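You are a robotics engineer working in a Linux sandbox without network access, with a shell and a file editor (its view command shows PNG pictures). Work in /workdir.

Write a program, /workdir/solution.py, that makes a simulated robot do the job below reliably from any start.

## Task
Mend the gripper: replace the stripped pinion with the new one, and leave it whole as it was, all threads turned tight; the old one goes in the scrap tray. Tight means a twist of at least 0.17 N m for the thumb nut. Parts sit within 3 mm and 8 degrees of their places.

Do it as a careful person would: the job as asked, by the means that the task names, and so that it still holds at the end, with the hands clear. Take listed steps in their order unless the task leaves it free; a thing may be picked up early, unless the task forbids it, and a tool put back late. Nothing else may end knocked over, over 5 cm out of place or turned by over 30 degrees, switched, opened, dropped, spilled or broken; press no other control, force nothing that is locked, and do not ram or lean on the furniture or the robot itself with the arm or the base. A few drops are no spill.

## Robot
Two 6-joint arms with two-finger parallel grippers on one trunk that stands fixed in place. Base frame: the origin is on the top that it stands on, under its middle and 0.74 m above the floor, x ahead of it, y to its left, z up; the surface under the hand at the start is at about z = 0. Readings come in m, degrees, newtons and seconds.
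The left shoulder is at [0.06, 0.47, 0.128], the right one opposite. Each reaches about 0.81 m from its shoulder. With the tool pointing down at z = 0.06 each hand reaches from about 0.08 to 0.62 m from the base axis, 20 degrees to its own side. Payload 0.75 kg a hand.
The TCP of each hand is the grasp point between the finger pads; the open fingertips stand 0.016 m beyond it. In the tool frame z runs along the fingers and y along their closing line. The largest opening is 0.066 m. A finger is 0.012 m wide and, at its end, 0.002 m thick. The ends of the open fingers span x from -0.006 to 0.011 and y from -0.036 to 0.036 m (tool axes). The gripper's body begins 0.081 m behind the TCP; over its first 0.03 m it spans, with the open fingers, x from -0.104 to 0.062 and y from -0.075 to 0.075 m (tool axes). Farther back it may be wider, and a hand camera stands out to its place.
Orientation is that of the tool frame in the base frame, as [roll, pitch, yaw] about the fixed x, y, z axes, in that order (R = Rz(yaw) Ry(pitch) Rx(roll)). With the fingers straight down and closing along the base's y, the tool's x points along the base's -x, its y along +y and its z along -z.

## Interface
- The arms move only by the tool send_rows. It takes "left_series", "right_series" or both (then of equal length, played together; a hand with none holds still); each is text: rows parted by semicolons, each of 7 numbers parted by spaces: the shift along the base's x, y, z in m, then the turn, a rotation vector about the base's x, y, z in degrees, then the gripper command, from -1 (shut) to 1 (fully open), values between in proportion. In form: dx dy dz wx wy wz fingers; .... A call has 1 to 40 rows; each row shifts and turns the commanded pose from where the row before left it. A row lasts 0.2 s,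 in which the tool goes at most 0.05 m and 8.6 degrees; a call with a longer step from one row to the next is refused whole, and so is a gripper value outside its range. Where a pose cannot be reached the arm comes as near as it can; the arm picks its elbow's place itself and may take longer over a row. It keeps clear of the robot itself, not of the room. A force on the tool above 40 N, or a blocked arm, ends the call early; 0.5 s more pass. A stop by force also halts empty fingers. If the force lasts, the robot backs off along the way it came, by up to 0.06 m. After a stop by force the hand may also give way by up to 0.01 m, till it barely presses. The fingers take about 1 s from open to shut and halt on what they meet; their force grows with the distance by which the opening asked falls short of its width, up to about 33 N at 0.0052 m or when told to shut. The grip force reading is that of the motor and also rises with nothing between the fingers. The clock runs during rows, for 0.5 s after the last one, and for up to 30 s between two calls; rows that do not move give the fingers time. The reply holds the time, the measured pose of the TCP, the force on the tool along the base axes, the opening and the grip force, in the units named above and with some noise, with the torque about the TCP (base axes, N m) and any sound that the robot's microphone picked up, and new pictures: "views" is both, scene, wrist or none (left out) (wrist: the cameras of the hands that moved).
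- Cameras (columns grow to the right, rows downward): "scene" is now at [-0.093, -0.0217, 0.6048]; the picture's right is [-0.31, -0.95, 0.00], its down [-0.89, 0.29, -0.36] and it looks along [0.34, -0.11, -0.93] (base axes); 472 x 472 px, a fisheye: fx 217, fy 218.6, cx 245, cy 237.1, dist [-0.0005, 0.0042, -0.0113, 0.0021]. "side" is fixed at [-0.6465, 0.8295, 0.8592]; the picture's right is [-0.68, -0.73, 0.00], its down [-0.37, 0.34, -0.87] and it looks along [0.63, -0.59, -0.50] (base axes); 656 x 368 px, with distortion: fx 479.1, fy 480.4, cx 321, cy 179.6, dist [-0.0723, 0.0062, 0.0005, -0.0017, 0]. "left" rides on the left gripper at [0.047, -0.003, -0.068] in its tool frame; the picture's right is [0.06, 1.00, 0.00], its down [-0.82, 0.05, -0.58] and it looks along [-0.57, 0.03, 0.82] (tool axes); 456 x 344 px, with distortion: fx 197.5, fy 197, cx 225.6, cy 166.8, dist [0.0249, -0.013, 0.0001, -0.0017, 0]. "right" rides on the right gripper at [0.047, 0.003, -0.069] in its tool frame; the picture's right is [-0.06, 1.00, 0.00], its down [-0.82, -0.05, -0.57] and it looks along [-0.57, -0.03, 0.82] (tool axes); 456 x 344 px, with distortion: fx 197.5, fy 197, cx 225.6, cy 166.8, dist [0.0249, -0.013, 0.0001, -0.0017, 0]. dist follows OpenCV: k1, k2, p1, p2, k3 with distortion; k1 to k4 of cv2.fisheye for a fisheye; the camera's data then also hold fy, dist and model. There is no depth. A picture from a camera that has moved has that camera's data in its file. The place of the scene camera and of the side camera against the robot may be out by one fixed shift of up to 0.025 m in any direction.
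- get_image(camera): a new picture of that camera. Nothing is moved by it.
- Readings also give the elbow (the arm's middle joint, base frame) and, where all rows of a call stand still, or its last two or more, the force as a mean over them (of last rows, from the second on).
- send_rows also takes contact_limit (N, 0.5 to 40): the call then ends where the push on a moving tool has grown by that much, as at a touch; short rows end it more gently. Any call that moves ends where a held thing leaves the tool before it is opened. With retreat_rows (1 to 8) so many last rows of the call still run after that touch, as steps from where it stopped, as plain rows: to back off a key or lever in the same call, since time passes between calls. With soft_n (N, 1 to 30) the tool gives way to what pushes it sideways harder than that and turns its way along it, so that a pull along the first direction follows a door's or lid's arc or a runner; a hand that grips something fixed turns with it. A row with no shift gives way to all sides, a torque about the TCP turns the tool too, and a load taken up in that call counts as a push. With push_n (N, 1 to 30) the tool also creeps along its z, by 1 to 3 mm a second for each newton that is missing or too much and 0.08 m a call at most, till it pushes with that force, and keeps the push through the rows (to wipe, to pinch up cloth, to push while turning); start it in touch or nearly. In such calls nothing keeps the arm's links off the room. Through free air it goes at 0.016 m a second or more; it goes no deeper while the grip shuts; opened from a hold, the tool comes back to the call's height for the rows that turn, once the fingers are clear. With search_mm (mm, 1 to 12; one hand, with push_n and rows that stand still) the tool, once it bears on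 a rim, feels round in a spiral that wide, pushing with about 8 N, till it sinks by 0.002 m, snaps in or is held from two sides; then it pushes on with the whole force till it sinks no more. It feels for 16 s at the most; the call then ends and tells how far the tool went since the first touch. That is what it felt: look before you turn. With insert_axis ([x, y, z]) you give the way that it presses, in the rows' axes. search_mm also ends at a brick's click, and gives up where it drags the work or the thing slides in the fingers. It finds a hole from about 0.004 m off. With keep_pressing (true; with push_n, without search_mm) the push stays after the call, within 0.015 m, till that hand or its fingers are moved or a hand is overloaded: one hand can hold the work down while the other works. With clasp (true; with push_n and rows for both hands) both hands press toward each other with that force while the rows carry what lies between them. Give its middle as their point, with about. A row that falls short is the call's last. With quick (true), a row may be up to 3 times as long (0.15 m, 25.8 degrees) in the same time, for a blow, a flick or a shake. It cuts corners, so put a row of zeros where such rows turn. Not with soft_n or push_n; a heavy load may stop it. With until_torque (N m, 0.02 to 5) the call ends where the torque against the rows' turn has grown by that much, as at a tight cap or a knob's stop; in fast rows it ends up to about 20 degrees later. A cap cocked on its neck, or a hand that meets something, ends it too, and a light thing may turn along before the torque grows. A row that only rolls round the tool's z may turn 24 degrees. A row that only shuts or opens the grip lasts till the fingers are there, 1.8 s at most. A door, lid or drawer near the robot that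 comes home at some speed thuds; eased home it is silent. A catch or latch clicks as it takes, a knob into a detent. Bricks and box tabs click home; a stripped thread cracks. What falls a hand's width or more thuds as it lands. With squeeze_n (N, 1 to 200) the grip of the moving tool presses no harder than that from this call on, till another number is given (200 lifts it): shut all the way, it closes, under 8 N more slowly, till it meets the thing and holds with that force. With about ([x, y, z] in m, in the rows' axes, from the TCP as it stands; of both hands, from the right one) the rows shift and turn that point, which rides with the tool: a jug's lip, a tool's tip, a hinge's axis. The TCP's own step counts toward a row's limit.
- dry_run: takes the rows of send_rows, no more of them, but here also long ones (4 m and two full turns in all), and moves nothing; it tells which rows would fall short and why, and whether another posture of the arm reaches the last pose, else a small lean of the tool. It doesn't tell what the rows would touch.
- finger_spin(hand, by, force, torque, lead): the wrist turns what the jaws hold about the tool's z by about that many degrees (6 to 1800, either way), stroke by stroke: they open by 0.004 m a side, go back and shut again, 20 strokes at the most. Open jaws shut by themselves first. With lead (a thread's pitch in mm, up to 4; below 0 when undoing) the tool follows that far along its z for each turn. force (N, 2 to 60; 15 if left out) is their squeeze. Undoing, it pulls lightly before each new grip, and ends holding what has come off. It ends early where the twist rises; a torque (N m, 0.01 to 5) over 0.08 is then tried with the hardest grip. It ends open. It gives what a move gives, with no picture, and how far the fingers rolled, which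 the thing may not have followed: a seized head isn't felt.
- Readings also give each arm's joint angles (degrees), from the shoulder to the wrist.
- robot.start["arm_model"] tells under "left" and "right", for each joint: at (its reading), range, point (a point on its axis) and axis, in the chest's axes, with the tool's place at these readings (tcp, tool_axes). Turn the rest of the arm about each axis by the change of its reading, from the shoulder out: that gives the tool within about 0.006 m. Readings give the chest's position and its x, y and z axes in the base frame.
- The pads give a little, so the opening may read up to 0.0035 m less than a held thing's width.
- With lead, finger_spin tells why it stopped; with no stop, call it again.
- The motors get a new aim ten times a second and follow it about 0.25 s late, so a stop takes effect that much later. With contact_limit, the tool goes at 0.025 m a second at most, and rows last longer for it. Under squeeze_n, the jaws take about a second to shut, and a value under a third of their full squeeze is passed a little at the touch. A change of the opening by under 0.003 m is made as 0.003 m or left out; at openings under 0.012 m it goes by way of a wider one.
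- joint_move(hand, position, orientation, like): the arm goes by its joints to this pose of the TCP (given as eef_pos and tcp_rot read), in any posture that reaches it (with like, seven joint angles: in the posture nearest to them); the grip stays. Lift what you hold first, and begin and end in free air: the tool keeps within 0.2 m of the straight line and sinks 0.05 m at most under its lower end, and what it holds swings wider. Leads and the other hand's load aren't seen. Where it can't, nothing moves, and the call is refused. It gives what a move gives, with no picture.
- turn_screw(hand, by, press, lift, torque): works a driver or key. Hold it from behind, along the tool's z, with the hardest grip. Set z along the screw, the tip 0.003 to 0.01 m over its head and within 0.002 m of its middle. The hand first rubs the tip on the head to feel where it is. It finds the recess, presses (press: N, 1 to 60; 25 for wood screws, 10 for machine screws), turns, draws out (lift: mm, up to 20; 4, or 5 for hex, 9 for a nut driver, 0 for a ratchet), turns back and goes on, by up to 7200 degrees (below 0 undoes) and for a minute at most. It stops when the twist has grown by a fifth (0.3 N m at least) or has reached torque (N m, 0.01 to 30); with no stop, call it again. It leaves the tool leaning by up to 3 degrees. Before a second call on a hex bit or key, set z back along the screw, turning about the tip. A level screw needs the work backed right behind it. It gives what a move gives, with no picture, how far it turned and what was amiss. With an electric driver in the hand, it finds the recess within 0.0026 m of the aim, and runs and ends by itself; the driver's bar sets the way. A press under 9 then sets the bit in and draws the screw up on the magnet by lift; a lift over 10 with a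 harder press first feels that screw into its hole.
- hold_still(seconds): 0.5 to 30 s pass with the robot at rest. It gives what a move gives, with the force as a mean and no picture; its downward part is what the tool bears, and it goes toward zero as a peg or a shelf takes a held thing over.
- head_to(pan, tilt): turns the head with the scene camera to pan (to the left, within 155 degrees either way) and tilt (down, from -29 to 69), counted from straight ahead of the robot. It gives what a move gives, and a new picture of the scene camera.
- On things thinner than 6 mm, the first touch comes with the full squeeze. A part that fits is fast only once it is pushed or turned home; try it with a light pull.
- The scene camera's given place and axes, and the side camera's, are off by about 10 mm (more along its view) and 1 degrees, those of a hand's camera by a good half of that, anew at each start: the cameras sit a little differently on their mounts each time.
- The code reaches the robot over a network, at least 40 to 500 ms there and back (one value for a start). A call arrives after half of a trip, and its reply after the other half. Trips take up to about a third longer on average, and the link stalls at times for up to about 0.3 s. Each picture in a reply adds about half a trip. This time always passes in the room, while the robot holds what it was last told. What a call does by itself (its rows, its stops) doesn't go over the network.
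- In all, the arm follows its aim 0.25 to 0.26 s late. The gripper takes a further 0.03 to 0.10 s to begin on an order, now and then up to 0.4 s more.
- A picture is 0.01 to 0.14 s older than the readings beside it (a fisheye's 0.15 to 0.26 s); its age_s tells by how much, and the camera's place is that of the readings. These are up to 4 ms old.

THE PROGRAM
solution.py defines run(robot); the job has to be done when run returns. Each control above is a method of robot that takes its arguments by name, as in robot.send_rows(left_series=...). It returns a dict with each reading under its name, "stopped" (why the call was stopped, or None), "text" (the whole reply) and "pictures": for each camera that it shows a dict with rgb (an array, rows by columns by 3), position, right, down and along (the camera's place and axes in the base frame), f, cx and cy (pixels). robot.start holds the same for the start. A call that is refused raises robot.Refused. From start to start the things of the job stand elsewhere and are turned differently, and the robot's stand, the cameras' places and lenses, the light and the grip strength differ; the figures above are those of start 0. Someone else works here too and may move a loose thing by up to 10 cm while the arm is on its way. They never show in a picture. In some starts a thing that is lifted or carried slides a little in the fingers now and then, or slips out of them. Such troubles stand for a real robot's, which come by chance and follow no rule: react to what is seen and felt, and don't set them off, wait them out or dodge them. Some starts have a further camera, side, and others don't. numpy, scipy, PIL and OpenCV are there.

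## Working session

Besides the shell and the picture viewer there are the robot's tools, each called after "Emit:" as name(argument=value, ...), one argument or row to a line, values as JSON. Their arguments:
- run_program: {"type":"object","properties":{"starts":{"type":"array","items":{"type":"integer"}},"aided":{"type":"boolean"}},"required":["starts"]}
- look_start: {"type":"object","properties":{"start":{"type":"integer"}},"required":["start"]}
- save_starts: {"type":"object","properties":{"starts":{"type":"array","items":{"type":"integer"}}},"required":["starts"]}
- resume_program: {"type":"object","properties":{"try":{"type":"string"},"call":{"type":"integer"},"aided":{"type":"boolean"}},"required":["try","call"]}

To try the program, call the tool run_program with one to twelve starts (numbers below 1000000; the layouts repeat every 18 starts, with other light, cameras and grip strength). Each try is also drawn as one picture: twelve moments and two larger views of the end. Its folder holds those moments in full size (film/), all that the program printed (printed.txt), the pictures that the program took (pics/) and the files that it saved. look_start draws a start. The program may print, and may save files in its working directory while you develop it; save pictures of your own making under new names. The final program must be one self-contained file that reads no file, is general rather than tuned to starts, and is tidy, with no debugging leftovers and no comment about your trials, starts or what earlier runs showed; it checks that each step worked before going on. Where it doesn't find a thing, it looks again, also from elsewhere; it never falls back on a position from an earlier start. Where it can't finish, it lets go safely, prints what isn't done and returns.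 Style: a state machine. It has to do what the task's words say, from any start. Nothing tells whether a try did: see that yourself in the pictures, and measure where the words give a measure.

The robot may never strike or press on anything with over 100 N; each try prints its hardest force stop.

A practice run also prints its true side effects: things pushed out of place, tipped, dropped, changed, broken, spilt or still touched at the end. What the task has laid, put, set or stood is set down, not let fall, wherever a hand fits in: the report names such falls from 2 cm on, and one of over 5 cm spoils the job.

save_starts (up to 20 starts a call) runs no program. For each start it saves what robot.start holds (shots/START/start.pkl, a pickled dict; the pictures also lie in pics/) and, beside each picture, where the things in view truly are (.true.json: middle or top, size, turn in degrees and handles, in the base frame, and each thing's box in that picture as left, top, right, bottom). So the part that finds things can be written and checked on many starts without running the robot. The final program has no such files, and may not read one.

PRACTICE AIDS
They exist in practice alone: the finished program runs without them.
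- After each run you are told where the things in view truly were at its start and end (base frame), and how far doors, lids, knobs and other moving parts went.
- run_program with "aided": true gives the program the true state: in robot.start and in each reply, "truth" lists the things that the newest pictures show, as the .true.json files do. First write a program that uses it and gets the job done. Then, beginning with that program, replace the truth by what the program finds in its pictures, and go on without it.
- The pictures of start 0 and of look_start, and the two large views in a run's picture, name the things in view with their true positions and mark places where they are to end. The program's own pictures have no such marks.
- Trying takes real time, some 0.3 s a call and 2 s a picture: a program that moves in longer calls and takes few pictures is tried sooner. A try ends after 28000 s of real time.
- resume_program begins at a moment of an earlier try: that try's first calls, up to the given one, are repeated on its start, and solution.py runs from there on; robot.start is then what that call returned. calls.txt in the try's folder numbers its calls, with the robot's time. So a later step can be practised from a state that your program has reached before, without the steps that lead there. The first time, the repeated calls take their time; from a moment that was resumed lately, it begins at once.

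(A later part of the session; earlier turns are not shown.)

```bash
cd /workdir && ls && wc -l src/* && cat src/10_vision.py src/20_models.py
```

```text
__pycache__
dev
pics
runs
shots
solution.py
src
start0
  289 src/10_vision.py
  144 src/20_models.py
   76 src/25_map.py
  282 src/30_hand.py
  183 src/40_bench.py
  245 src/50_eyes.py
  531 src/60_job.py
 1750 total
import contextlib
import itertools
from dataclasses import dataclass

import cv2
import numpy as np
from scipy.spatial import ConvexHull
from scipy.spatial.transform import Rotation

X, Y, Z = np.eye(3)


# ---------------------------------------------------------------- geometry

def rot(vector):
    return Rotation.from_rotvec(vector, degrees=True).as_matrix()


def turn_of(matrix):
    return Rotation.from_matrix(matrix[:3, :3]).as_rotvec(degrees=True)


def pose(place=(0, 0, 0), axes=None):
    matrix = np.eye(4)
    matrix[:3, 3] = place
    if axes is not None:
        matrix[:3, :3] = axes
    return matrix


def inv(matrix):
    return pose(-matrix[:3, :3].T @ matrix[:3, 3], matrix[:3, :3].T)


def apply(matrix, points):
    return np.asarray(points, float) @ matrix[:3, :3].T + matrix[:3, 3]


def unit(vectors):
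    return vectors / np.maximum(np.linalg.norm(vectors, axis=-1, keepdims=True), 1e-9)


def circle(x, y, z, radius, count, phase=0.0):
    angles = np.radians(phase) + np.arange(count) * 2 * np.pi / count
    return np.c_[x + radius * np.cos(angles), y + radius * np.sin(angles), np.full(count, z)]


def rectangle(x0, x1, y0, y1, z):
    return np.array([(x0, y0, z), (x1, y0, z), (x1, y1, z), (x0, y1, z)], float)


class Shape:
    """Edge samples, to be matched in pictures, and convex solids, which hide things."""

    def __init__(self, step=1.3):
        self.step = step
        self.rows = np.zeros((0, 8))      # point, tangent, radius of a round flank, weight
        self.solids = []

    def line(self, a, b, radius=0.0, weight=1.0):
        a, b = np.array(a, float), np.array(b, float)
        count = max(1, int(np.linalg.norm(b - a) / self.step))
        points = a + np.outer((np.arange(count) + 0.5) / count, b - a)
        rest = np.tile([*unit(b - a), radius, weight], (count, 1))
        self.rows = np.vstack([self.rows, np.c_[points, rest]])

    def loop(self, corners, weight=1.0):
        for a, b in zip(corners, np.roll(corners, -1, axis=0)):
            self.line(a, b, weight=weight)

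    def ring(self, x, y, z, radius, weight=1.0):
        points = circle(x, y, z, radius, max(12, int(2 * np.pi * radius / self.step)))
        tangents = unit(np.cross(Z, points - (x, y, z)))
        self.rows = np.vstack([self.rows, np.c_[points, tangents, np.tile([0, weight], (len(points), 1))]])

    def rod(self, a, b, radius, weight=1.0):
        self.line(a, b, radius, weight)
        self.line(a, b, -radius, weight)

    def solid(self, *point_sets):
        planes = ConvexHull(np.vstack(point_sets)).equations
        self.solids.append(planes[np.unique(planes.round(4), axis=0, return_index=True)[1]])

    def prism(self, lower, upper, weight=1.0):
        self.solid(lower, upper)
        self.loop(lower, weight)
        self.loop(upper, weight)
        for a, b in zip(lower, upper):
            self.line(a, b, weight=weight)

    def box(self, x0, x1, y0, y1, z0, z1, weight=1.0):
        self.prism(rectangle(x0, x1, y0, y1, z0), rectangle(x0, x1, y0, y1, z1), weight)

    def cylinder(self, x, y, z0, z1, radius, weight=1.0):
        self.solid(circle(x, y, z0, radius, 18), circle(x, y, z1, radius, 18))
        self.ring(x, y, z0, radius, weight)
        self.ring(x, y, z1, radius, weight)
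        self.rod((x, y, z0), (x, y, z1), radius, weight)

    def add(self, other, where=np.eye(4)):
        rows = other.rows.copy()
        rows[:, :3] = apply(where, rows[:, :3])
        rows[:, 3:6] = rows[:, 3:6] @ where[:3, :3].T
        self.rows = np.vstack([self.rows, rows])
        self.solids += [planes @ inv(where) for planes in other.solids]
        return self

    def contour(self, in_camera):
        """The edge samples and their tangents in the camera's frame."""
        points = apply(in_camera, self.rows[:, :3])
        tangents = self.rows[:, 3:6] @ in_camera[:3, :3].T
        radius = self.rows[:, 6:7]
        across = points - tangents * np.sum(points * tangents, axis=1, keepdims=True)
        sine = np.minimum(abs(radius) / np.maximum(np.linalg.norm(across, axis=1, keepdims=True), 1e-6), 1)
        side = unit(np.cross(tangents, points))
        return points + radius * np.sqrt(1 - sine ** 2) * side - abs(radius) * sine * unit(across), tangents

    def hides(self, in_camera, points, margin):
        """Which points of the camera's frame lie behind the solids, grown by margin."""
        if not self.solids or not len(points):
            return np.zeros(len(points), bool)
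        planes = np.vstack(self.solids) @ inv(in_camera)
        starts = np.cumsum([0] + [len(s) for s in self.solids[:-1]])
        slope = (points @ planes[:, :3].T).astype(np.float32)
        slope[slope == 0] = 1e-9
        cut = (margin - planes[:, 3]).astype(np.float32) / slope
        enter = np.maximum.reduceat(np.where(slope < 0, cut, 0), starts, axis=1)
        leave = np.minimum.reduceat(np.where(slope > 0, cut, 1), starts, axis=1)
        return (enter < leave).any(axis=1)


# ---------------------------------------------------------------- pictures

class View:
    """One picture with its lens."""

    def __init__(self, picture):
        self.rgb = np.ascontiguousarray(picture["rgb"])
        self.size = np.array(self.rgb.shape[1::-1])
        self.focal = np.array([picture["f"], picture.get("fy", picture["f"])])
        self.centre = np.array([picture["cx"], picture["cy"]])
        self.dist = np.array(picture.get("dist", np.zeros(5)), float)
        self.fisheye = picture.get("model") == "fisheye"
        self.given = pose(1000 * np.array(picture["position"]), Rotation.from_matrix(
            np.array([picture["right"], picture["down"], picture["along"]]).T).as_matrix())
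        self.smooth = cv2.GaussianBlur(self.rgb.astype(np.float32), (0, 0), 0.7)

    def project(self, points):
        points = np.atleast_2d(points)
        flat = points[:, :2] / np.maximum(points[:, 2:], 1e-3)
        square = np.sum(flat ** 2, axis=1, keepdims=True)
        if self.fisheye:
            angle = np.arctan(np.sqrt(square))
            bent = angle * (1 + sum(k * angle ** (2 * i + 2) for i, k in enumerate(self.dist)))
            return self.centre + self.focal * unit(flat) * bent
        k1, k2, p1, p2, k3 = self.dist
        square = np.minimum(square, 3.0)
        x, y = flat[:, :1], flat[:, 1:]
        skew = np.c_[2 * p1 * x * y + p2 * (square + 2 * x * x), p1 * (square + 2 * y * y) + 2 * p2 * x * y]
        return self.centre + self.focal * (flat * (1 + square * (k1 + square * (k2 + square * k3))) + skew)

    def rays(self, pixels):
        pixels = np.array(pixels, float).reshape(-1, 1, 2)
        lens = np.array([[self.focal[0], 0, self.centre[0]], [0, self.focal[1], self.centre[1]], [0, 0, 1]])
        undistort = cv2.fisheye.undistortPoints if self.fisheye else cv2.undistortPoints
        flat = undistort(pixels, lens, self.dist).reshape(-1, 2)
        return unit(np.c_[flat, np.ones(len(flat))])

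    def inside(self, pixels, border=3):
        return np.all((pixels >= border) & (pixels < self.size - border), axis=-1)

    def colours(self, pixels):
        pixels = np.atleast_2d(pixels).astype(np.float32)
        grid = pixels if pixels.ndim == 3 else pixels[:, None]
        found = cv2.remap(self.smooth, grid, None, cv2.INTER_LINEAR, borderMode=cv2.BORDER_REPLICATE)
        return found.reshape(*pixels.shape[:-1], 3)

    def edges(self, pixels, normals, reach):
        """Along each normal: the offset and the clarity (0 to 1) of every edge within reach."""
        offsets = np.arange(-reach - 1.5, reach + 1.6, 0.5)
        line = pixels[:, None] + offsets[None, :, None] * normals[:, None]
        along = (normals[:, ::-1] * (1, -1))[:, None]
        profile = sum(self.colours(line + k * along) for k in (-1, 0, 1)) / 3
        slope = np.linalg.norm(profile[:, 2:] - profile[:, :-2], axis=2)
        twist = np.linalg.norm(self.colours(line + along) - self.colours(line - along), axis=2)[:, 2:-2] / 2
        left, middle, right = slope[:, :-2], slope[:, 1:-1], slope[:, 2:]
        peak = (middle > left) & (middle >= right)
        shift = 0.25 * (left - right) / np.minimum(left - 2 * middle + right, -1e-6)
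        floor = 4.0 + 0.05 * profile[:, 2:-2].mean(axis=2)
        clarity = middle ** 2 / (middle ** 2 + floor ** 2 + 4 * twist ** 2)
        return offsets[2:-2] + np.clip(shift, -0.5, 0.5), np.where(peak, clarity, 0) ** 2


def outline(view, shape, in_camera, keep=slice(None)):
    """The shape's edge samples: in the camera's frame, as pixels, and their normals in the picture."""
    points, tangents = (part[keep] for part in shape.contour(in_camera))
    pixels = view.project(points)
    along = unit(view.project(points + 0.05 * tangents) - pixels)
    return points, pixels, along[:, ::-1] * (1, -1)


def visible(view, shape, in_camera, screens):
    points, tangents = shape.contour(in_camera)
    keep = np.flatnonzero((points[:, 2] > 15) & view.inside(view.project(points)) & (shape.rows[:, 7] > 0)
                          & (abs(np.sum(unit(points) * tangents, axis=1)) < 0.985))
    for screen, where, margin in [*screens, (shape, in_camera, -0.15)]:
        keep = keep[~screen.hides(where, points[keep], margin)]
    return keep


@dataclass
class Fit:
    pose: np.ndarray = None     # the shape in the camera's frame
    count: int = 0              # how many of its visible edge samples the picture confirms
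    missed: int = 0             # and how many it doesn't

    @property
    def support(self):
        return self.count / max(self.count + self.missed, 1)

    @property
    def score(self):
        return self.count - 0.3 * self.missed


def fit_shape(view, shape, guess, frame, sigma, screens=(), reaches=(5, 3, 2, 1.5, 1.5), start=None):
    """Move the shape from its guess till its edges lie on those of the picture.

    sigma says how far the guess may be out: three turns about, and three shifts along, the axes of frame.
    """
    weights = 1 / np.array(sigma, float) ** 2
    now = guess if start is None else start
    result = Fit(now)
    for reach in reaches:
        keep = visible(view, shape, now, screens)
        if len(keep) < 8:
            return Fit(now)
        points, pixels, normals = outline(view, shape, now, keep)
        offsets, clarity = view.edges(pixels, normals, reach)
        local = apply(inv(frame), points)
        moves = [np.radians(np.cross(axis, local)) for axis in (X, Y, Z)] + [X, Y, Z]
        jacobian = np.stack([np.sum((view.project(points + 0.01 * move @ frame[:3, :3].T) - pixels) * normals, axis=1)
                             for move in moves], axis=1) / 0.01
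        gone = inv(frame) @ now @ inv(guess) @ frame
        gone = np.r_[turn_of(gone), gone[:3, 3]]
        step = np.zeros(6)
        rows = np.arange(len(keep))
        for width in reach * np.array([0.6, 0.45, 0.35, 0.3]):
            misses = offsets - (jacobian @ step)[:, None]
            scores = clarity / (1 + (misses / width) ** 2) ** 2
            best = scores.argmax(axis=1)
            trust = scores[rows, best] * shape.rows[keep, 7] / max(width, 0.6) ** 2
            normal = jacobian.T @ (jacobian * trust[:, None]) + np.diag(weights)
            step = step + np.linalg.solve(normal, jacobian.T @ (trust * misses[rows, best]) - weights * (gone + step))
        now = frame @ pose(step[3:], rot(step[:3])) @ inv(frame) @ now
        good = (abs(misses[rows, best]) < 0.8) & (clarity[rows, best] > 0.15)
        result = Fit(now, good.sum(), (~good).sum())
    return result


def slide_shape(view, shape, guess, screens, reach):
    """The guess, shifted across the picture by up to reach pixels to where most of its edges are found."""
    keep = visible(view, shape, guess, screens)
    if len(keep) < 8:
        return guess
    keep = keep[::1 + len(keep) // 500]
    points, pixels, normals = outline(view, shape, guess, keep)
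    offsets, clarity = view.edges(pixels, normals, round(reach * 1.45))
    clarity = cv2.GaussianBlur(clarity.astype(np.float32), (0, 0), 2.5, sigmaY=0.01)
    steps = np.arange(-reach, reach + 1.0)
    shifts = np.stack(np.meshgrid(steps, steps), axis=-1).reshape(-1, 2)
    columns = np.round(2 * (shifts @ normals.T) + (clarity.shape[1] - 1) / 2).astype(int)
    best = shifts[clarity[np.arange(len(keep)), np.clip(columns, 0, clarity.shape[1] - 1)].sum(axis=1).argmax()]
    return pose((*(best * np.median(points[:, 2]) / view.focal), 0)) @ guess


def silhouette(view, shape, in_camera, screens):
    """The picture's tones inside the shape's outline and in a band round it; none if it is mostly hidden."""
    points = apply(in_camera, shape.rows[:, :3])
    spots = view.project(points)
    pixels = np.stack(np.meshgrid(*np.linspace(spots.min(axis=0) - 8, spots.max(axis=0) + 8, 40).T), axis=-1)
    pixels = pixels.reshape(-1, 2)
    rays, free = view.rays(pixels) * np.linalg.norm(points.mean(axis=0)), view.inside(pixels)
    for screen, where, margin in screens:
        free &= ~screen.hides(where, rays, margin)
    inner, rim, outer = (shape.hides(in_camera, 2 * rays, margin) for margin in (-0.6, 1.5, 5))
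    free &= (free & inner).sum() > 0.45 * inner.sum()
    tones = np.log(view.colours(pixels) + 8)
    return tones[inner & free], tones[outer & ~rim & free]


# ---------------------------------------------------------------- the things (mm; origin under the middle, z up)

STUD_X = 36.0           # the studs stand on either side of the shaft
DECK = 74.0             # top of the housing
PLATE_TOP, SHAFT_TOP, STUD_TOP, JAW_TOP = 114.0, 117.0, 126.0, 151.5
TEETH = 14
RACK_PITCH = 2 * np.pi
LEAFLET_WIDTH, LEAFLET_HEIGHT, LEAFLET_LEAN = 420.0, 302.0, 28.5
TIP = 16.0              # fingertips beyond the TCP
PAD_X = 2.5             # middle of the finger pads, along the tool's x


def pin_shape(radius, tip_radius, bottom, top):
    shape = Shape()
    shape.solid(circle(0, 0, bottom, radius, 12), circle(0, 0, top - 2, radius, 12), circle(0, 0, top, tip_radius, 12))
    shape.rod(bottom * Z, (top - 2) * Z, radius)
    shape.ring(0, 0, top, tip_radius)
    return shape


def fixture_shape():
    half = Shape()
    half.box(-15.7, 15.7, 54.4, 81.0, DECK, 89.6)
    jaw = [(60.3, 89.6), (80.9, 89.6), (80.9, 102.1), (67.1, JAW_TOP), (60.3, JAW_TOP)]
    half.prism(*[np.array([(x, y, z) for y, z in jaw]) for x in (-9.7, 9.7)])
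    half.box(-8.9, 8.9, 57.4, 60.3, 120.2, JAW_TOP)
    half.solid(*[rectangle(-23.8, -16.5, -27.8, 79.8, z) for z in (DECK, 81.9)])
    for z in (DECK, 81.9):
        half.line((-23.8, -27.8, z), (-23.8, 79.8, z))
    for y in (-27.8, 79.8):
        half.line((-23.8, y, 81.9), (-16.5, y, 81.9))
    for y in RACK_PITCH * np.arange(-3.5, 8):
        for side in (-1, 1):
            half.line((-12.0, y + side * 0.7, 81.9), (-16.5, y + side * 2.4, 81.9))
    half.prism(circle(STUD_X, 0, DECK, 6.95, 6), circle(STUD_X, 0, 106, 6.95, 6))
    half.add(pin_shape(3.0, 2.0, 106, STUD_TOP), pose(STUD_X * X))
    shape = Shape(1.9)
    core = [rectangle(-42.6, 42.6, -81.5, 81.5, z) for z in (41, DECK - 3)]
    bulge = unit(np.array([way for way in np.ndindex(3, 3, 3) if way != (1, 1, 1)]) - 1.0)
    shape.solid(*[corner + 3 * bulge for corner in np.vstack(core)])
    for lower, upper in zip(*core):
        shape.rod(lower, upper, 3)
    for corners in core:
        for a, b in zip(corners, np.roll(corners, 1, axis=0)):
            shape.rod(a, b, 3)
    shape.box(-63.5, 63.5, -73.6, 73.6, 0, 7.7)
    return shape.add(half).add(half, pose(axes=rot(180 * Z))).add(pin_shape(4.0, 2.6, DECK, SHAFT_TOP))


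def plate_shape():
    shape = Shape()
    shape.box(-49, 49, -19.9, 19.9, 0, 8)
    for x, radius in ((-STUD_X, 3.8), (0, 4.9), (STUD_X, 3.8)):
        shape.ring(x, 0, 8, radius)
    return shape


def nut_shape():
    shape = Shape(0.9)
    shape.cylinder(0, 0, 0, 9.4, 6.55)
    shape.cylinder(0, 0, 9.4, 20, 12.5)
    for z in (0, 20):
        shape.ring(0, 0, z, 3.35)
    return shape


def bush_shape():
    shape = Shape(0.9)
    shape.cylinder(0, 0, 0, 11.4, 10.0)
    for z in (0, 11.4):
        shape.ring(0, 0, z, 4.4)
    return shape


def pinion_shape():
    """A tooth points along x."""
    tooth, lower = Shape(0.9), np.array([(11.5, -1.85, 0), (16, -0.8, 0), (16, 0.8, 0), (11.5, 1.85, 0)])
    upper = lower + 8 * Z
    tooth.solid(lower, upper)
    for k in range(3):
        tooth.line(upper[k], upper[k + 1])
        tooth.line(lower[k], lower[k + 1], weight=0.4)
    for k in (1, 2):
        tooth.line(lower[k], upper[k], weight=0.6)
    shape = Shape(0.9)
    shape.solid(circle(0, 0, 0, 11.5, TEETH), circle(0, 0, 8, 11.5, TEETH))
    shape.cylinder(0, 0, 8, 20, 8.95)
    for z in (0, 20):
        shape.ring(0, 0, z, 4.25)
    for k in range(TEETH):
        shape.add(tooth, pose(axes=rot(k * 360 / TEETH * Z)))
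    return shape


def leaflet_shape(inset=0.0, step=6.0):
    """A line round the leaflet, that far inside its edge; the origin is the middle of its foot."""
    shape, side = Shape(step), LEAFLET_WIDTH / 2 - inset
    shape.loop(rectangle(inset, LEAFLET_HEIGHT - inset, -side, side, 0) @ rot((90 - LEAFLET_LEAN) * Y))
    return shape


def fingers_shape(gap):
    """The robot's own fingers in the tool's frame."""
    shape = Shape(0.9)
    for side in (1, -1):
        finger = Shape(0.9)
        finger.line((-1.4, 0.2, TIP), (-22.5, 5.85, -45))
        finger.line((-1.4, 0.2, TIP), (8.6, 0.2, TIP), weight=3)
        finger.line((8.6, 1.75, TIP), (16.0, 17, -20))
        shape.add(finger, pose((0, side * gap / 2, 0), np.diag([1.0, side, 1.0])))
    return shape


def finger_corners(gap):
    blade = [(-1.3, 0, TIP), (8.7, 0, TIP), (-1.3, 2, TIP), (8.7, 2, TIP),
             (-26, 6, -55), (23, 6, -45), (23, 28, -45), (-26, 28, -55)]
    root = [(x, y, z) for x, z in ((-19, -40), (18, -30), (28, -45), (28, -80), (-19, -80)) for y in (4, 40)]
    return [(np.array(points) + (0, gap / 2, 0)) * (1, side, 1) for side in (1, -1) for points in (blade, root)]


def fingers_bulk(gap):
    shape = Shape()
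    for corners in finger_corners(gap):
        shape.solid(corners)
    return shape


def skin(solids, spacing):
    """Points all over the faces of convex solids, given by their corners."""
    points = [np.vstack(solids)]
    for corners in solids:
        for a, b, c in corners[ConvexHull(corners).simplices]:
            count = 1 + int(np.linalg.norm([b - a, c - a, c - b], axis=1).max() / spacing)
            u, v = np.nonzero(np.add.outer(range(count + 1), range(count + 1)) <= count)
            points.append(a + (np.outer(u, b - a) + np.outer(v, c - a)) / count)
    points = np.vstack(points)
    return points[np.unique(np.round(points / spacing), axis=0, return_index=True)[1]]


BODY = skin([np.vstack([rectangle(*box[:4], z) for z in box[4:]]) for box in (
    (-40, 35, -76, 76, -115, -80), (-40, 40, -40, 40, -240, -115),
    (-105, -40, -26, 26, -140, -88), (34, 63, -16, 16, -92, -60))], 10.0)
```

```bash
cd /workdir && cat src/25_map.py src/30_hand.py src/40_bench.py
```

```text
# ---------------------------------------------------------------- the table from above

CELL = 2.5
CELLS = np.stack(np.meshgrid(np.arange(-100, 650, CELL), np.arange(-560, 560, CELL), indexing="ij"), axis=-1)


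def blur(image, millimetres):
    return cv2.GaussianBlur(image.astype(np.float32), (0, 0), millimetres / CELL)


def disc(millimetres):
    return cv2.getStructuringElement(cv2.MORPH_ELLIPSE, (int(millimetres / CELL) | 1,) * 2)


class Chart:
    """A picture, laid flat on a level plane; screens (shape, pose in the camera's frame, margin) are left out."""

    def __init__(self, view, camera, height=0.0, screens=()):
        points = apply(inv(camera), np.c_[CELLS.reshape(-1, 2), np.full(CELLS.size // 2, height)])
        pixels = view.project(points).reshape(CELLS.shape)
        self.tone = np.log(view.colours(pixels) + 8)
        ahead = points[:, 2] > (0.2 if view.fisheye else 0.55) * np.linalg.norm(points, axis=1)
        self.seen = view.inside(pixels) & ahead.reshape(CELLS.shape[:2])
        coarse = self.seen[::3, ::3].copy()
        points = points.reshape(*CELLS.shape[:2], 3)[::3, ::3]
        for screen, where, margin in screens:
            coarse[coarse] = ~screen.hides(where, points[coarse], margin)
        self.seen &= np.kron(coarse, np.ones((3, 3), bool))[:self.seen.shape[0], :self.seen.shape[1]]
        table = self.seen & (abs(CELLS - (200, 0)) < (260, 420)).all(axis=2) & (np.ptp(self.tone, axis=2) < 0.4)
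        self.grey = np.median(self.tone[table], axis=0) if table.any() else np.full(3, 5.0)
        self.tone -= self.grey

    def blobs(self, tint, width, count=6):
        """Patches of a tint, narrower than width, the clearest first: (strength, middle, direction, tone)."""
        level = blur(np.maximum(self.tone @ np.array(tint, float), -0.3), 2.0)
        ground = cv2.erode(np.where(self.seen, level, np.float32(9)), disc(width))
        ground = cv2.dilate(np.where(self.seen, ground, np.float32(-9)), disc(width))
        excess = np.where(self.seen, level - ground, 0)
        strength, found = blur(excess, width / 6), []
        for _ in range(count):
            peak = np.unravel_index(strength.argmax(), strength.shape)
            if strength[peak] < 0.04:
                break
            labels = cv2.connectedComponents((blur(excess, width / 12) > 0.55 * strength[peak]).astype(np.uint8))[1]
            distance = np.linalg.norm(CELLS - CELLS[peak], axis=2)
            patch = (labels == labels[peak]) & (distance < 1.5 * width)
            if labels[peak] and patch.sum() > 3:
                length = np.linalg.eigh(np.cov(CELLS[patch].T))[1][:, 1]
                found.append((strength[peak], CELLS[patch].mean(axis=0), np.degrees(np.arctan2(*length[::-1])),
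                              np.median(self.tone[patch], axis=0)))
                strength[patch] = 0
            strength[distance < 0.55 * width] = 0
        return found

    def rectangle(self, tint, size):
        """Where a rectangle of that size covers most of the tint: the share of it that has the tint, and its pose."""
        dark = self.tone.mean(axis=2) < -0.7
        votes = self.seen * np.where(self.tone @ np.array(tint, float) > 0.4, 1, np.where(dark, 0, -1))
        offsets = np.stack(np.meshgrid(*[CELL * np.arange(-38, 39)] * 2, indexing="ij"), axis=-1)
        best = 0.0, None
        for yaw in range(0, 180, 5):
            cover = blur((abs(offsets @ rot(yaw * Z)[:2, :2]) < np.array(size) / 2).all(axis=2), 4.0)
            shares = cv2.filter2D(votes.astype(np.float32), -1, cover / cover.sum())
            if shares.max() > best[0]:
                best = shares.max(), pose((*CELLS[np.unravel_index(shares.argmax(), shares.shape)], 0), rot(yaw * Z))
        return best

    def free_room(self):
        """For each cell, how far the bare table extends round it."""
        tone = blur(self.tone, 3.0)
        slope = np.sqrt(sum(np.sum(part ** 2, axis=2) for part in np.gradient(tone, axis=(0, 1))))
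        bare = self.seen & (slope < 0.045) & (np.ptp(tone, axis=2) < 0.2) & (tone.mean(axis=2) > -0.75)
        specks = cv2.morphologyEx((~bare).astype(np.uint8), cv2.MORPH_OPEN, np.ones((2, 2), np.uint8))
        return CELL * cv2.distanceTransform(np.pad(1 - specks, 1), cv2.DIST_L2, 5)[1:-1, 1:-1]


# ---------------------------------------------------------------- one arm

DOWN = rot(180 * Y)                                     # fingers down, closing along y, camera on the near side
JOINTS = [0, 1, 3, 4, 5, 6]                             # the third joint in the readings doesn't turn
PLAY = np.array([0.13, 0.15, 0.42, 0.2, 0.2, 0.2])      # degrees by which each joint trails its aim, for its friction
SAG = np.array([0, 0, -0.38, 0, 0, 0])                  # and for the weight that it bears
PLAY_PER_MM = np.array([0, 0.002, 0, 0, 0, 0])          # the shoulder's share of both grows with the arm's reach
SAG_PER_MM = np.array([0, -0.0028, 0, 0, 0, 0])
MOST_BIAS = np.array([0.4, 0.6, 0.5, 3.0, 3.0, 0.5])    # how much more may be learnt from the misses
RUN_UP = np.array([0.35, -0.8, -0.7, 0.9, 0.9, 0.8])    # back-off that frees every joint and lifts the tool
WRIST_BACK = 200.0                                      # from the TCP to the wrist
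WRIST_REACH = 597.0                                     # from the shoulder to the wrist, elbow still bent
NEAREST = 170.0                                         # from the shoulder's upright axis to the TCP
ROLL = 166.0                                            # how far the wrist may roll either way


class Trouble(Exception):
    """A step didn't work out."""


def between(a, b, share):
    return pose(a[:3, 3] + share * (b[:3, 3] - a[:3, 3]), rot(share * turn_of(b @ inv(a))) @ a[:3, :3])


def difference(a, b):
    """Shift and turn from pose a to pose b."""
    return np.r_[b[:3, 3] - a[:3, 3], turn_of(b @ inv(a))]


def shifted(matrix, shift):
    return pose(matrix[:3, 3] + shift, matrix[:3, :3])


class Hand:
    """An arm with its gripper and camera. Poses are true ones: the readings, corrected by what the camera saw."""

    def __init__(self, robot, side):
        self.robot, self.side = robot, side
        model, chest = robot.start["arm_model"][side], np.array(robot.start["chest position"])
        self.home = np.array(model["at"])[JOINTS]
        self.limits = np.array([*np.array(model["range"])[JOINTS[:5]], (-720, 720)])
        self.pivots = 1000 * (np.array(model["point"])[JOINTS] + chest)
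        self.axes = unit(np.array(model["axis"])[JOINTS])
        self.home_pose = pose(1000 * (model["tcp"] + chest),
                              Rotation.from_matrix(np.array(model["tool_axes"]).T).as_matrix())
        self.shoulder = self.pivots[1]
        self.roll_sense = np.sign(self.axes[5] @ self.home_pose[:3, 2])
        self.error = np.eye(4)      # shift and turn from the reading to the true pose
        self.lead = np.zeros(6)     # how far each joint's aim lies ahead of the joint, for its friction
        self.bias = np.zeros(6)     # and how much farther, as learnt from the last moves
        self.grip = 1.0
        self.take(robot.start)
        self.aim = self.reading     # the pose that the arm was last told
        self.mount = inv(self.reading) @ View(self.picture()).given

    def take(self, reply):
        self.reply = reply
        self.stopped = reply["stopped"]
        self.gap = 1000 * reply[self.side + "_finger_gap"]
        self.reading = pose(1000 * np.array(reply[self.side + "_eef_pos"]),
                            Rotation.from_euler("xyz", reply[self.side + "_tcp_rot"], degrees=True).as_matrix())
        self.joints = self.solve(self.reading, np.array(reply[self.side + "_joint angles"])[JOINTS])

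    @property
    def tool(self):
        return pose(self.reading[:3, 3] + self.error[:3, 3], self.error[:3, :3] @ self.reading[:3, :3])

    @property
    def camera(self):
        return self.tool @ self.mount

    def as_read(self, target):
        return pose(target[:3, 3] - self.error[:3, 3], self.error[:3, :3].T @ target[:3, :3])

    def correct(self, true_tool):
        change = difference(self.reading, true_tool)
        self.error = pose(change[:3], rot(change[3:]))

    def forward(self, joints):
        """The tool's pose at these joint angles, and its Jacobian."""
        chain, axes, pivots = np.eye(4), [], []
        for turn, axis, pivot in zip(rot(self.axes * (joints - self.home)[:, None]), self.axes, self.pivots):
            axes.append(chain[:3, :3] @ axis)
            pivots.append(apply(chain, pivot))
            chain = chain @ pose(pivot - turn @ pivot, turn)
        tool, axes = chain @ self.home_pose, np.array(axes)
        return tool, np.vstack([np.radians(np.cross(axes, tool[:3, 3] - pivots)).T, axes.T])

    def solve(self, target, joints):
        for _ in range(12):
            tool, jacobian = self.forward(joints)
            miss = difference(tool, target)
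            if abs(miss).max() < 0.01:
                break
            step = np.linalg.solve(jacobian.T @ jacobian + 1e-4 * np.eye(6), jacobian.T @ miss)
            joints = np.clip(joints + step / max(1.0, abs(step).max() / 15), *self.limits.T)
        return joints

    def stretch(self, target):
        """By how much the wrist would lie beyond the arm's reach."""
        return np.linalg.norm(apply(self.as_read(target), -WRIST_BACK * Z) - self.shoulder) - WRIST_REACH

    def leaned(self, target):
        """The pose, leaning back towards the shoulder as far as the reach demands."""
        axis = unit(np.cross(target[:3, 3] - self.shoulder, Z))
        for angle in range(0, 46, 2):
            leaning = pose(target[:3, 3], rot(angle * axis) @ target[:3, :3])
            if self.stretch(leaning) < 0:
                break
        return leaning

    def path_to(self, target, pace):
        """Joint angles along the straight way to the pose; the wrist rolls the way that its range allows."""
        begin = self.tool
        twist = np.degrees(np.arctan2(*(inv(begin) @ target)[1::-1, 0]))
        untwisted = target @ pose(axes=rot(-twist * Z))
        roll = self.solve(self.as_read(self.leaned(untwisted)), self.joints)[5] + self.roll_sense * twist
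        twist -= self.roll_sense * 360 * np.round(roll / 360)
        change = difference(begin, untwisted)
        turn = np.hypot(np.linalg.norm(change[3:]), twist)
        count = 2 + int(max(np.linalg.norm(change[:3]) / pace, turn / max(6, pace / 4)))
        path, joints = [], self.joints
        for share in np.arange(1, count + 1) / count:
            on_way = between(begin, untwisted, share) @ pose(axes=rot(share * twist * Z))
            joints = self.solve(self.as_read(self.leaned(on_way)), joints)
            path.append(joints)

    def reaches(self, target):
        if self.stretch(target) > 0 or np.linalg.norm((target[:3, 3] - self.shoulder)[:2]) < NEAREST:
            return False
        goal = self.path_to(target, 200)[-1]
        return abs(goal[5]) < ROLL and abs(difference(self.forward(goal)[0], self.as_read(target))).max() < 0.5

    def reach(self, joints):
        """How far out from the shoulder the TCP is."""
        return np.linalg.norm((self.forward(joints)[0][:3, 3] - self.shoulder)[:2])

    @property
    def slack(self):
        """How far the tool may lag behind in free air."""
        return max(4.0, self.reach(self.joints) / 65)

    def aim_for(self, joints):
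        """The pose that the arm must be told in order to stand at these joint angles."""
        return self.forward(joints + SAG + SAG_PER_MM * self.reach(joints) + self.lead + self.bias)[0]

    def heed(self, reply, aim):
        self.take(reply)
        self.aim = aim
        if self.stopped:
            self.aim, self.lead, self.bias = self.reading, np.zeros(6), np.zeros(6)
            raise Trouble(f"the {self.side} arm was stopped: {self.stopped}")

    def sync(self):
        """Tell the arm outright to stay where it is, so that no error in its aim builds up over the rows."""
        self.lead = np.zeros(6)
        aim = self.aim_for(self.joints)
        angles = Rotation.from_matrix(aim[:3, :3]).as_euler("xyz", degrees=True)
        with contextlib.suppress(self.robot.Refused):
            self.heed(self.robot.joint_move(hand=self.side, position=(aim[:3, 3] / 1000).tolist(),
                                            orientation=angles.tolist(),
                                            like=self.reply[self.side + "_joint angles"]), aim)

    def send(self, steps):
        """Rows of shifts (mm) and turns."""
        text = "; ".join(" ".join(f"{v:.6f}" for v in (*(step[:3] / 1000), *step[3:], self.grip)) for step in steps)
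        aim = self.aim
        for step in steps:
            aim = pose(aim[:3, 3] + step[:3], rot(step[3:]) @ aim[:3, :3])
        self.heed(self.robot.send_rows(**{self.side + "_series": text}), aim)
        if "out of reach" in self.reply["text"]:
            self.aim = self.reading
            self.sync()

    def follow(self, path, free=True, start=None):
        """Go through these joint angles with the aims leading by the joints' play.

        In free air the lead is let go at the end, lest the arm creep on, and half the miss is kept for the next move.
        """
        steps, joints, aim = [], self.joints if start is None else start, self.aim
        for index, then in enumerate([*path, path[-1], path[-1], path[-1]]):
            play = PLAY + PLAY_PER_MM * self.reach(then)
            self.lead = np.clip(self.lead + 10 * (then - joints), -play, play)
            if free and index == len(path) + 2:
                self.lead = 0.2 * self.lead
            joints, before, aim = then, aim, self.aim_for(then)
            step = difference(before, aim)
            count = 1 + int(max(np.linalg.norm(step[:3]) / 48, np.linalg.norm(step[3:]) / 8.4))
            steps += [step / count] * count
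        for batch in np.array_split(steps, 1 + (len(steps) - 1) // 40):
            self.send(batch)
        if free:
            self.bias = np.clip(self.bias + 0.5 * (path[-1] - self.joints), -MOST_BIAS, MOST_BIAS)

    def move(self, target, pace=22.0):
        """Go straight to the pose through free air, by pace mm a row."""
        legs = 1 + int(np.linalg.norm(difference(self.tool, target)[:3]) / 130)
        for leg in np.array_split(self.path_to(target, pace), legs):
            self.follow(leg)

    def feel(self, rise, step=3.0, force=15.0):
        """Raise or lower the tool by small steps till something holds it back; tells whether it went all the way."""
        begin, joints, count = self.tool, self.joints, int(np.ceil(abs(rise) / step))
        for share in np.arange(1, count + 1) / count:
            before, joints = joints, self.solve(self.as_read(shifted(begin, share * rise * Z)), joints)
            self.follow([(before + joints) / 2, joints], free=False, start=before)
            lag = np.sign(rise) * (begin[2, 3] + share * rise - self.tool[2, 3])
            against = -np.sign(rise) * self.reply[self.side + "_wrist_force"][2]
            if lag > self.slack + step - 3 or (lag > 3 and against > force):
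                return False
        return True

    def pull(self, rise):
        """Draw the tool up; tells whether it came."""
        return self.feel(rise, 6.0, 21.0)

    def ease(self):
        """Stop pressing and twisting."""
        self.lead = np.zeros(6)
        self.follow([self.joints], free=False)

    def settle(self, target, within=0.7, point=TIP * Z, tries=8):
        """Bring a point of the tool exactly to its place, by short run-ups from the same side."""
        for attempt in range(tries):
            miss = apply(target, point) - apply(self.tool, point)
            errors = np.hypot(*miss[:2]) / within, abs(miss[2]) / max(2 * within, 1.6)
            if max(*errors, np.linalg.norm(turn_of(target @ inv(self.tool))) / 1.2) < 1 + 0.1 * attempt:
                return
            goal = self.solve(self.as_read(target), self.joints)
            sway = self.forward(goal)[1][:3]
            back = RUN_UP * (1, 1, 1, -np.sign(sway[:, 0] @ sway[:, 3]), 1, 1)
            self.follow([goal + share * back for share in (1, 1, 0.8, 0.6, 0.4, 0.2, 0)])

    def roll(self, angle, pace=15.0):
        """Turn the wrist alone, anticlockwise as seen from above, and keep whatever else the arm was told."""
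        before = self.lead[5]
        self.lead[5] = -np.sign(angle) * self.roll_sense * PLAY[5]
        turn = (self.roll_sense * (self.lead[5] - before) - angle) * self.aim[:3, 2]
        count = 1 + int(abs(angle) / pace)
        self.send([np.r_[0, 0, 0, turn / count]] * count + [np.zeros(6)] * 4)

    def twist(self):
        """The torque against a clockwise roll, with the wrist's own friction."""
        return -np.array(self.reply[self.side + "_wrist_torque"]) @ self.reading[:3, 2]

    def open_to(self, gap):
        self.grip = float(np.clip(gap / 33 - 1, -1, 1))
        self.send([np.zeros(6)] * 3)

    def shut(self):
        self.grip = -1.0
        self.send([np.zeros(6)] * 4)

    def picture(self):
        return self.robot.get_image(camera=self.side)["pictures"][self.side]

    def look(self):
        return View(self.picture())

    def screens(self):
        return [(fingers_bulk(self.gap), inv(self.mount), 1.0)]

    def find_mount(self, view):
        """Learn from a picture of the open fingers where the camera sits; tells whether they were seen."""
        fingers = fingers_shape(self.gap)
        keep = np.flatnonzero(view.inside(view.project(fingers.contour(inv(self.mount))[0]), 10))[::2]

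        def contrast(shift):
            _, pixels, normals = outline(view, fingers, inv(shifted(self.mount, shift)), keep)
            step = np.linalg.norm(view.colours(pixels + 1.8 * normals) - view.colours(pixels - 1.8 * normals), axis=1)
            return np.mean(np.minimum(step, 50) * view.inside(pixels))

        best = max(((x, y, z) for x in np.arange(-12, 15, 1.5) for y in np.arange(-12, 13, 1.5)
                    for z in np.arange(-14, 15, 2.0)), key=contrast)
        fit = fit_shape(view, fingers, inv(self.mount), np.eye(4), (0.4, 0.4, 0.4, 6, 6, 6),
                        start=inv(shifted(self.mount, best)))
        if fit.support > 0.75:
            self.mount = inv(fit.pose)
        return fit.support > 0.75


# ---------------------------------------------------------------- what stands where

DARK, WHITE, BLUE = (-0.33, -0.33, -0.33), (0.4, 0.35, 0.25), (-1, 0, 1)
RED, YELLOW = (1, -1, 0), (0.6, 0.4, -1)
TRAY_SIZE, TRAY_FLOOR = (130.0, 100.0), 4.0
FAR, WIDE = 440.0, 410.0        # how far ahead and to either side the hands work
LEAN = 40.0                     # how far a hand may lean next to the table
YAWS = np.arange(-180, 180, 10)


@dataclass(eq=False)
class Part:
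    """A part of the gripper: how it looks, how it is held, how it goes on its pin, and where it is."""

    name: str
    shape: Shape
    size: tuple
    tint: tuple                 # the way in which its colour stands out
    tone: tuple                 # the logarithm of its colour, less that of the table
    proof: float                # the evidence that a picture must give for it
    rests: tuple                # the tilts at which it can lie on the table
    seat: np.ndarray
    pin_top: float
    neck: float                 # its width where it is taken from above,
    tips: float                 # and the height of the fingertips then
    waist: float                # height of its widest band, by which it is taken when it has tipped over
    ahead: float = 2.0          # where it lies along the tool's x
    spins: int = 24             # in how many evenly spaced directions it may go on
    where: str = "seat"         # or "loose", "hand", "tray", "lost"
    rise: float = 0.0           # how far above its seat it sits on the pin
    pose: np.ndarray = None     # where it was last seen loose
    hold: np.ndarray = None     # its pose in the tool's frame
    width: float = 0.0          # across the faces that the fingers take

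    @property
    def round(self):
        return self.size[0] == self.size[1]

    @property
    def middle(self):
        return apply(self.pose, self.size[2] / 2 * Z)

    @property
    def opening(self):
        return self.width + 14

    @property
    def on_pin(self):
        return shifted(self.seat, self.rise * Z)

    def off_colour(self, tone):
        """How far a tone is from its own, more in hue than in brightness; within 1 they agree."""
        off = tone - self.tone
        return np.linalg.norm([*np.diff(off), off.mean() / 3.3]) / (0.18 + 0.22 * np.linalg.norm(np.diff(self.tone)))

    def lowest(self, where):
        return apply(where, self.shape.rows[:, :3])[:, 2].min()

    def resting(self, place, axes):
        """Its pose when it is turned so, with its middle over the place and its lowest point at that height."""
        where = pose(place, axes) @ pose(-self.size[2] / 2 * Z)
        return shifted(where, (place[2] - self.lowest(where)) * Z)

    def likelihood(self, where, ground):
        """How likely it is to lie so, from 0 to 1."""
        askew = min(abs(tilt(where) - np.array(self.rests))) / (40 if ground else 22)
        return 1 / (1 + askew ** 2 + ((self.lowest(where) - ground) / 18) ** 2)

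    def grip(self, yaw, lean=0.0):
        """The tool's pose on the part, in the part's frame."""
        height = self.waist if abs(lean) > LEAN else self.tips + 4 + 6 * abs(np.sin(np.radians(lean)))
        return pose(height * Z, rot(yaw * Z) @ rot(lean * Y) @ DOWN) @ pose((-self.ahead, 0, 4 - TIP))

    def grips(self, where, leans):
        """Tool poses that take it as it lies, with the fingertips clear of the ground, and what speaks against each."""
        yaws = YAWS + np.degrees(np.arctan2(where[2, 1], where[2, 0])) if self.round else (0, 180)
        ground, tips = self.lowest(where) + 0.9, np.vstack(finger_corners(self.opening)[::2])
        for yaw, lean in itertools.product(yaws, leans):
            tool = where @ self.grip(yaw, lean)
            raised = max(ground - apply(tool, tips)[:, 2].min(), 0)
            if tilt(tool, -Z) < LEAN + 5 and raised < 6:
                roll = np.degrees(np.arcsin(abs(tool[2, 1])))
                yield shifted(tool, raised * Z), 12 * bool(lean) + 0.4 * abs(lean) + 0.2 * roll + 0.8 * raised


def tilt(matrix, axis=Z):
    """By how many degrees the pose's z leans from the axis."""
    return np.degrees(np.arccos(np.clip(matrix[:3, 2] @ axis, -1, 1)))


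def heading(matrix):
    return np.degrees(np.arctan2(matrix[1, 0], matrix[0, 0]))


def block(where, x0, x1, y0, y1, z0, z1):
    low, high = np.array([(x0, y0, z0), (x1, y1, z1)], float)
    return inv(where @ pose((low + high) / 2)), (high - low) / 2


def box_distance(points, half):
    """The least distance of the points from a box about the origin; below zero inside it."""
    beyond = abs(points) - half
    return (np.linalg.norm(np.maximum(beyond, 0), axis=1) + np.minimum(beyond.max(axis=1), 0)).min()


class Bench:
    """The table and the things on it."""

    def __init__(self):
        nut, pinion = nut_shape(), pinion_shape()
        self.nuts = [Part(name, nut, (25, 25, 20), DARK, (-1.05, -1.05, -1.03), 50, (0, 57, 90, 180), pose((x, 0, PLATE_TOP)),
                          STUD_TOP, neck=25, tips=6, waist=14.7, ahead=0.7)
                     for name, x in (("far thumb nut", STUD_X), ("near thumb nut", -STUD_X))]
        self.plate = Part("bridge plate", plate_shape(), (98, 39.8, 8), BLUE, (-1.2, -0.52, -0.02), 90, (0,), pose(106 * Z),
                          STUD_TOP, neck=39.8, tips=1, waist=4, ahead=3.0, spins=1)
        self.bush = Part("bush", bush_shape(), (20, 20, 11.4), YELLOW, (-0.55, -0.74, -1.61), 30, (0, 90), pose(94 * Z),
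                         SHAFT_TOP, neck=20, tips=1.5, waist=5.7)
        self.old, self.new = (Part(name, pinion, (32, 32, 20), tint, tone, proof, (0, 121, 180), pose(DECK * Z),
                                   SHAFT_TOP, neck=17.9, tips=10, waist=4, spins=TEETH)
                              for name, tint, tone, proof in (("stripped pinion", YELLOW, (-0.56, -0.78, -1.09), 30),
                                                             ("new pinion", WHITE, (0.14, 0.11, 0.07), 70)))
        self.new.where = "lost"
        self.parts = [*self.nuts, self.plate, self.bush, self.old, self.new]
        self.bare_fixture = fixture_shape()
        self.fixture = self.leaflet = self.tray = None

    def assembly(self, without=None):
        """The fixture with the parts that are on it."""
        shape = Shape().add(self.bare_fixture)
        for part in self.parts:
            if part.where == "seat" and part is not without:
                shape.add(part.shape, part.on_pin)
        return shape

    def place_of(self, part):
        return self.fixture @ part.on_pin if part.where == "seat" else part.pose

    @staticmethod
    def beneath(part, other):
        """Whether the part is one that the other rests on when both are in their seats."""
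        return other is not None and part.where == "seat" and part.seat[2, 3] < other.seat[2, 3] \
            and other.where in ("seat", "hand")

    def blocks(self, without=None):
        """Boxes round all that the hand must keep off."""
        blocks = [block(pose(axes=rot(-13 * Y)), -24, 24, -24, 24, 0, 700), block(np.eye(4), -48, 48, -48, 48, 0, 45),
                  block(self.fixture, -46, 46, -85, 85, 0, DECK), block(self.fixture, -64, 64, -74, 74, 0, 8)]
        for side in (1, -1):
            half = self.fixture @ pose(axes=rot((90 - 90 * side) * Z))
            blocks += [block(half, *box) for box in ((-16, 16, 54, 81, DECK, 90), (-10, 10, 57, 81, 90, 122),
                                                     (-10, 10, 57, 75, 122, JAW_TOP), (29, 43, -6, 6, DECK, 106),
                                                     (33, 39, -3, 3, 106, STUD_TOP))]
            if without is not None and without.where == "loose":
                blocks.append(block(half, -24, -13, -28, 80, DECK, 81))
            blocks.append(block(pose((60, 470 * side, 0)), -200, 105, -105, 105, 0, 130))
            if self.tray is not None:
                half = self.tray @ pose(axes=rot((90 - 90 * side) * Z))
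                blocks += [block(half, 59, 68, -53, 53, 0, 33), block(half, -68, 68, 44, 53, 0, 33)]
        if self.leaflet is not None:
            blocks.append(block(self.leaflet @ pose(axes=rot(LEAFLET_LEAN * Y)), -8, 200, -222, 222, 0, 315))
        for part in self.parts:
            if part is not without and part.where in ("seat", "loose", "tray") and not self.beneath(part, without):
                x, y = np.array(part.size[:2]) / 2 * (0.85 if part.round else 1)
                where = self.place_of(part)
                blocks.append(block(where, -x, x, -y, y, 0, part.size[2]))
        return blocks

    def crowding(self, tools, gap, without=None):
        """For each pose of the tool, a cost that grows as the hand nears things; infinite where it can't be."""
        blocks, costs = self.blocks(without), np.zeros(len(tools))
        for points, wanted in ((skin(finger_corners(gap), 4.0), 10.0), (BODY, 24.0)):
            middle = points.mean(axis=0)
            extent = np.linalg.norm(points - middle, axis=1).max()
            for index, tool in enumerate(tools):
                gaps = [apply(tool, points)[:, 2].min() if points is BODY else wanted]
                for inward, half in blocks:
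                    if box_distance(apply(inward @ tool, [middle]), half) < extent + wanted:
                        gaps.append(box_distance(apply(inward @ tool, points), half))
                gaps = np.array(gaps)
                costs[index] += np.inf if gaps.min() < -2.5 else 30 * np.sum(np.maximum(1 - gaps / wanted, 0) ** 2)
        return costs
```

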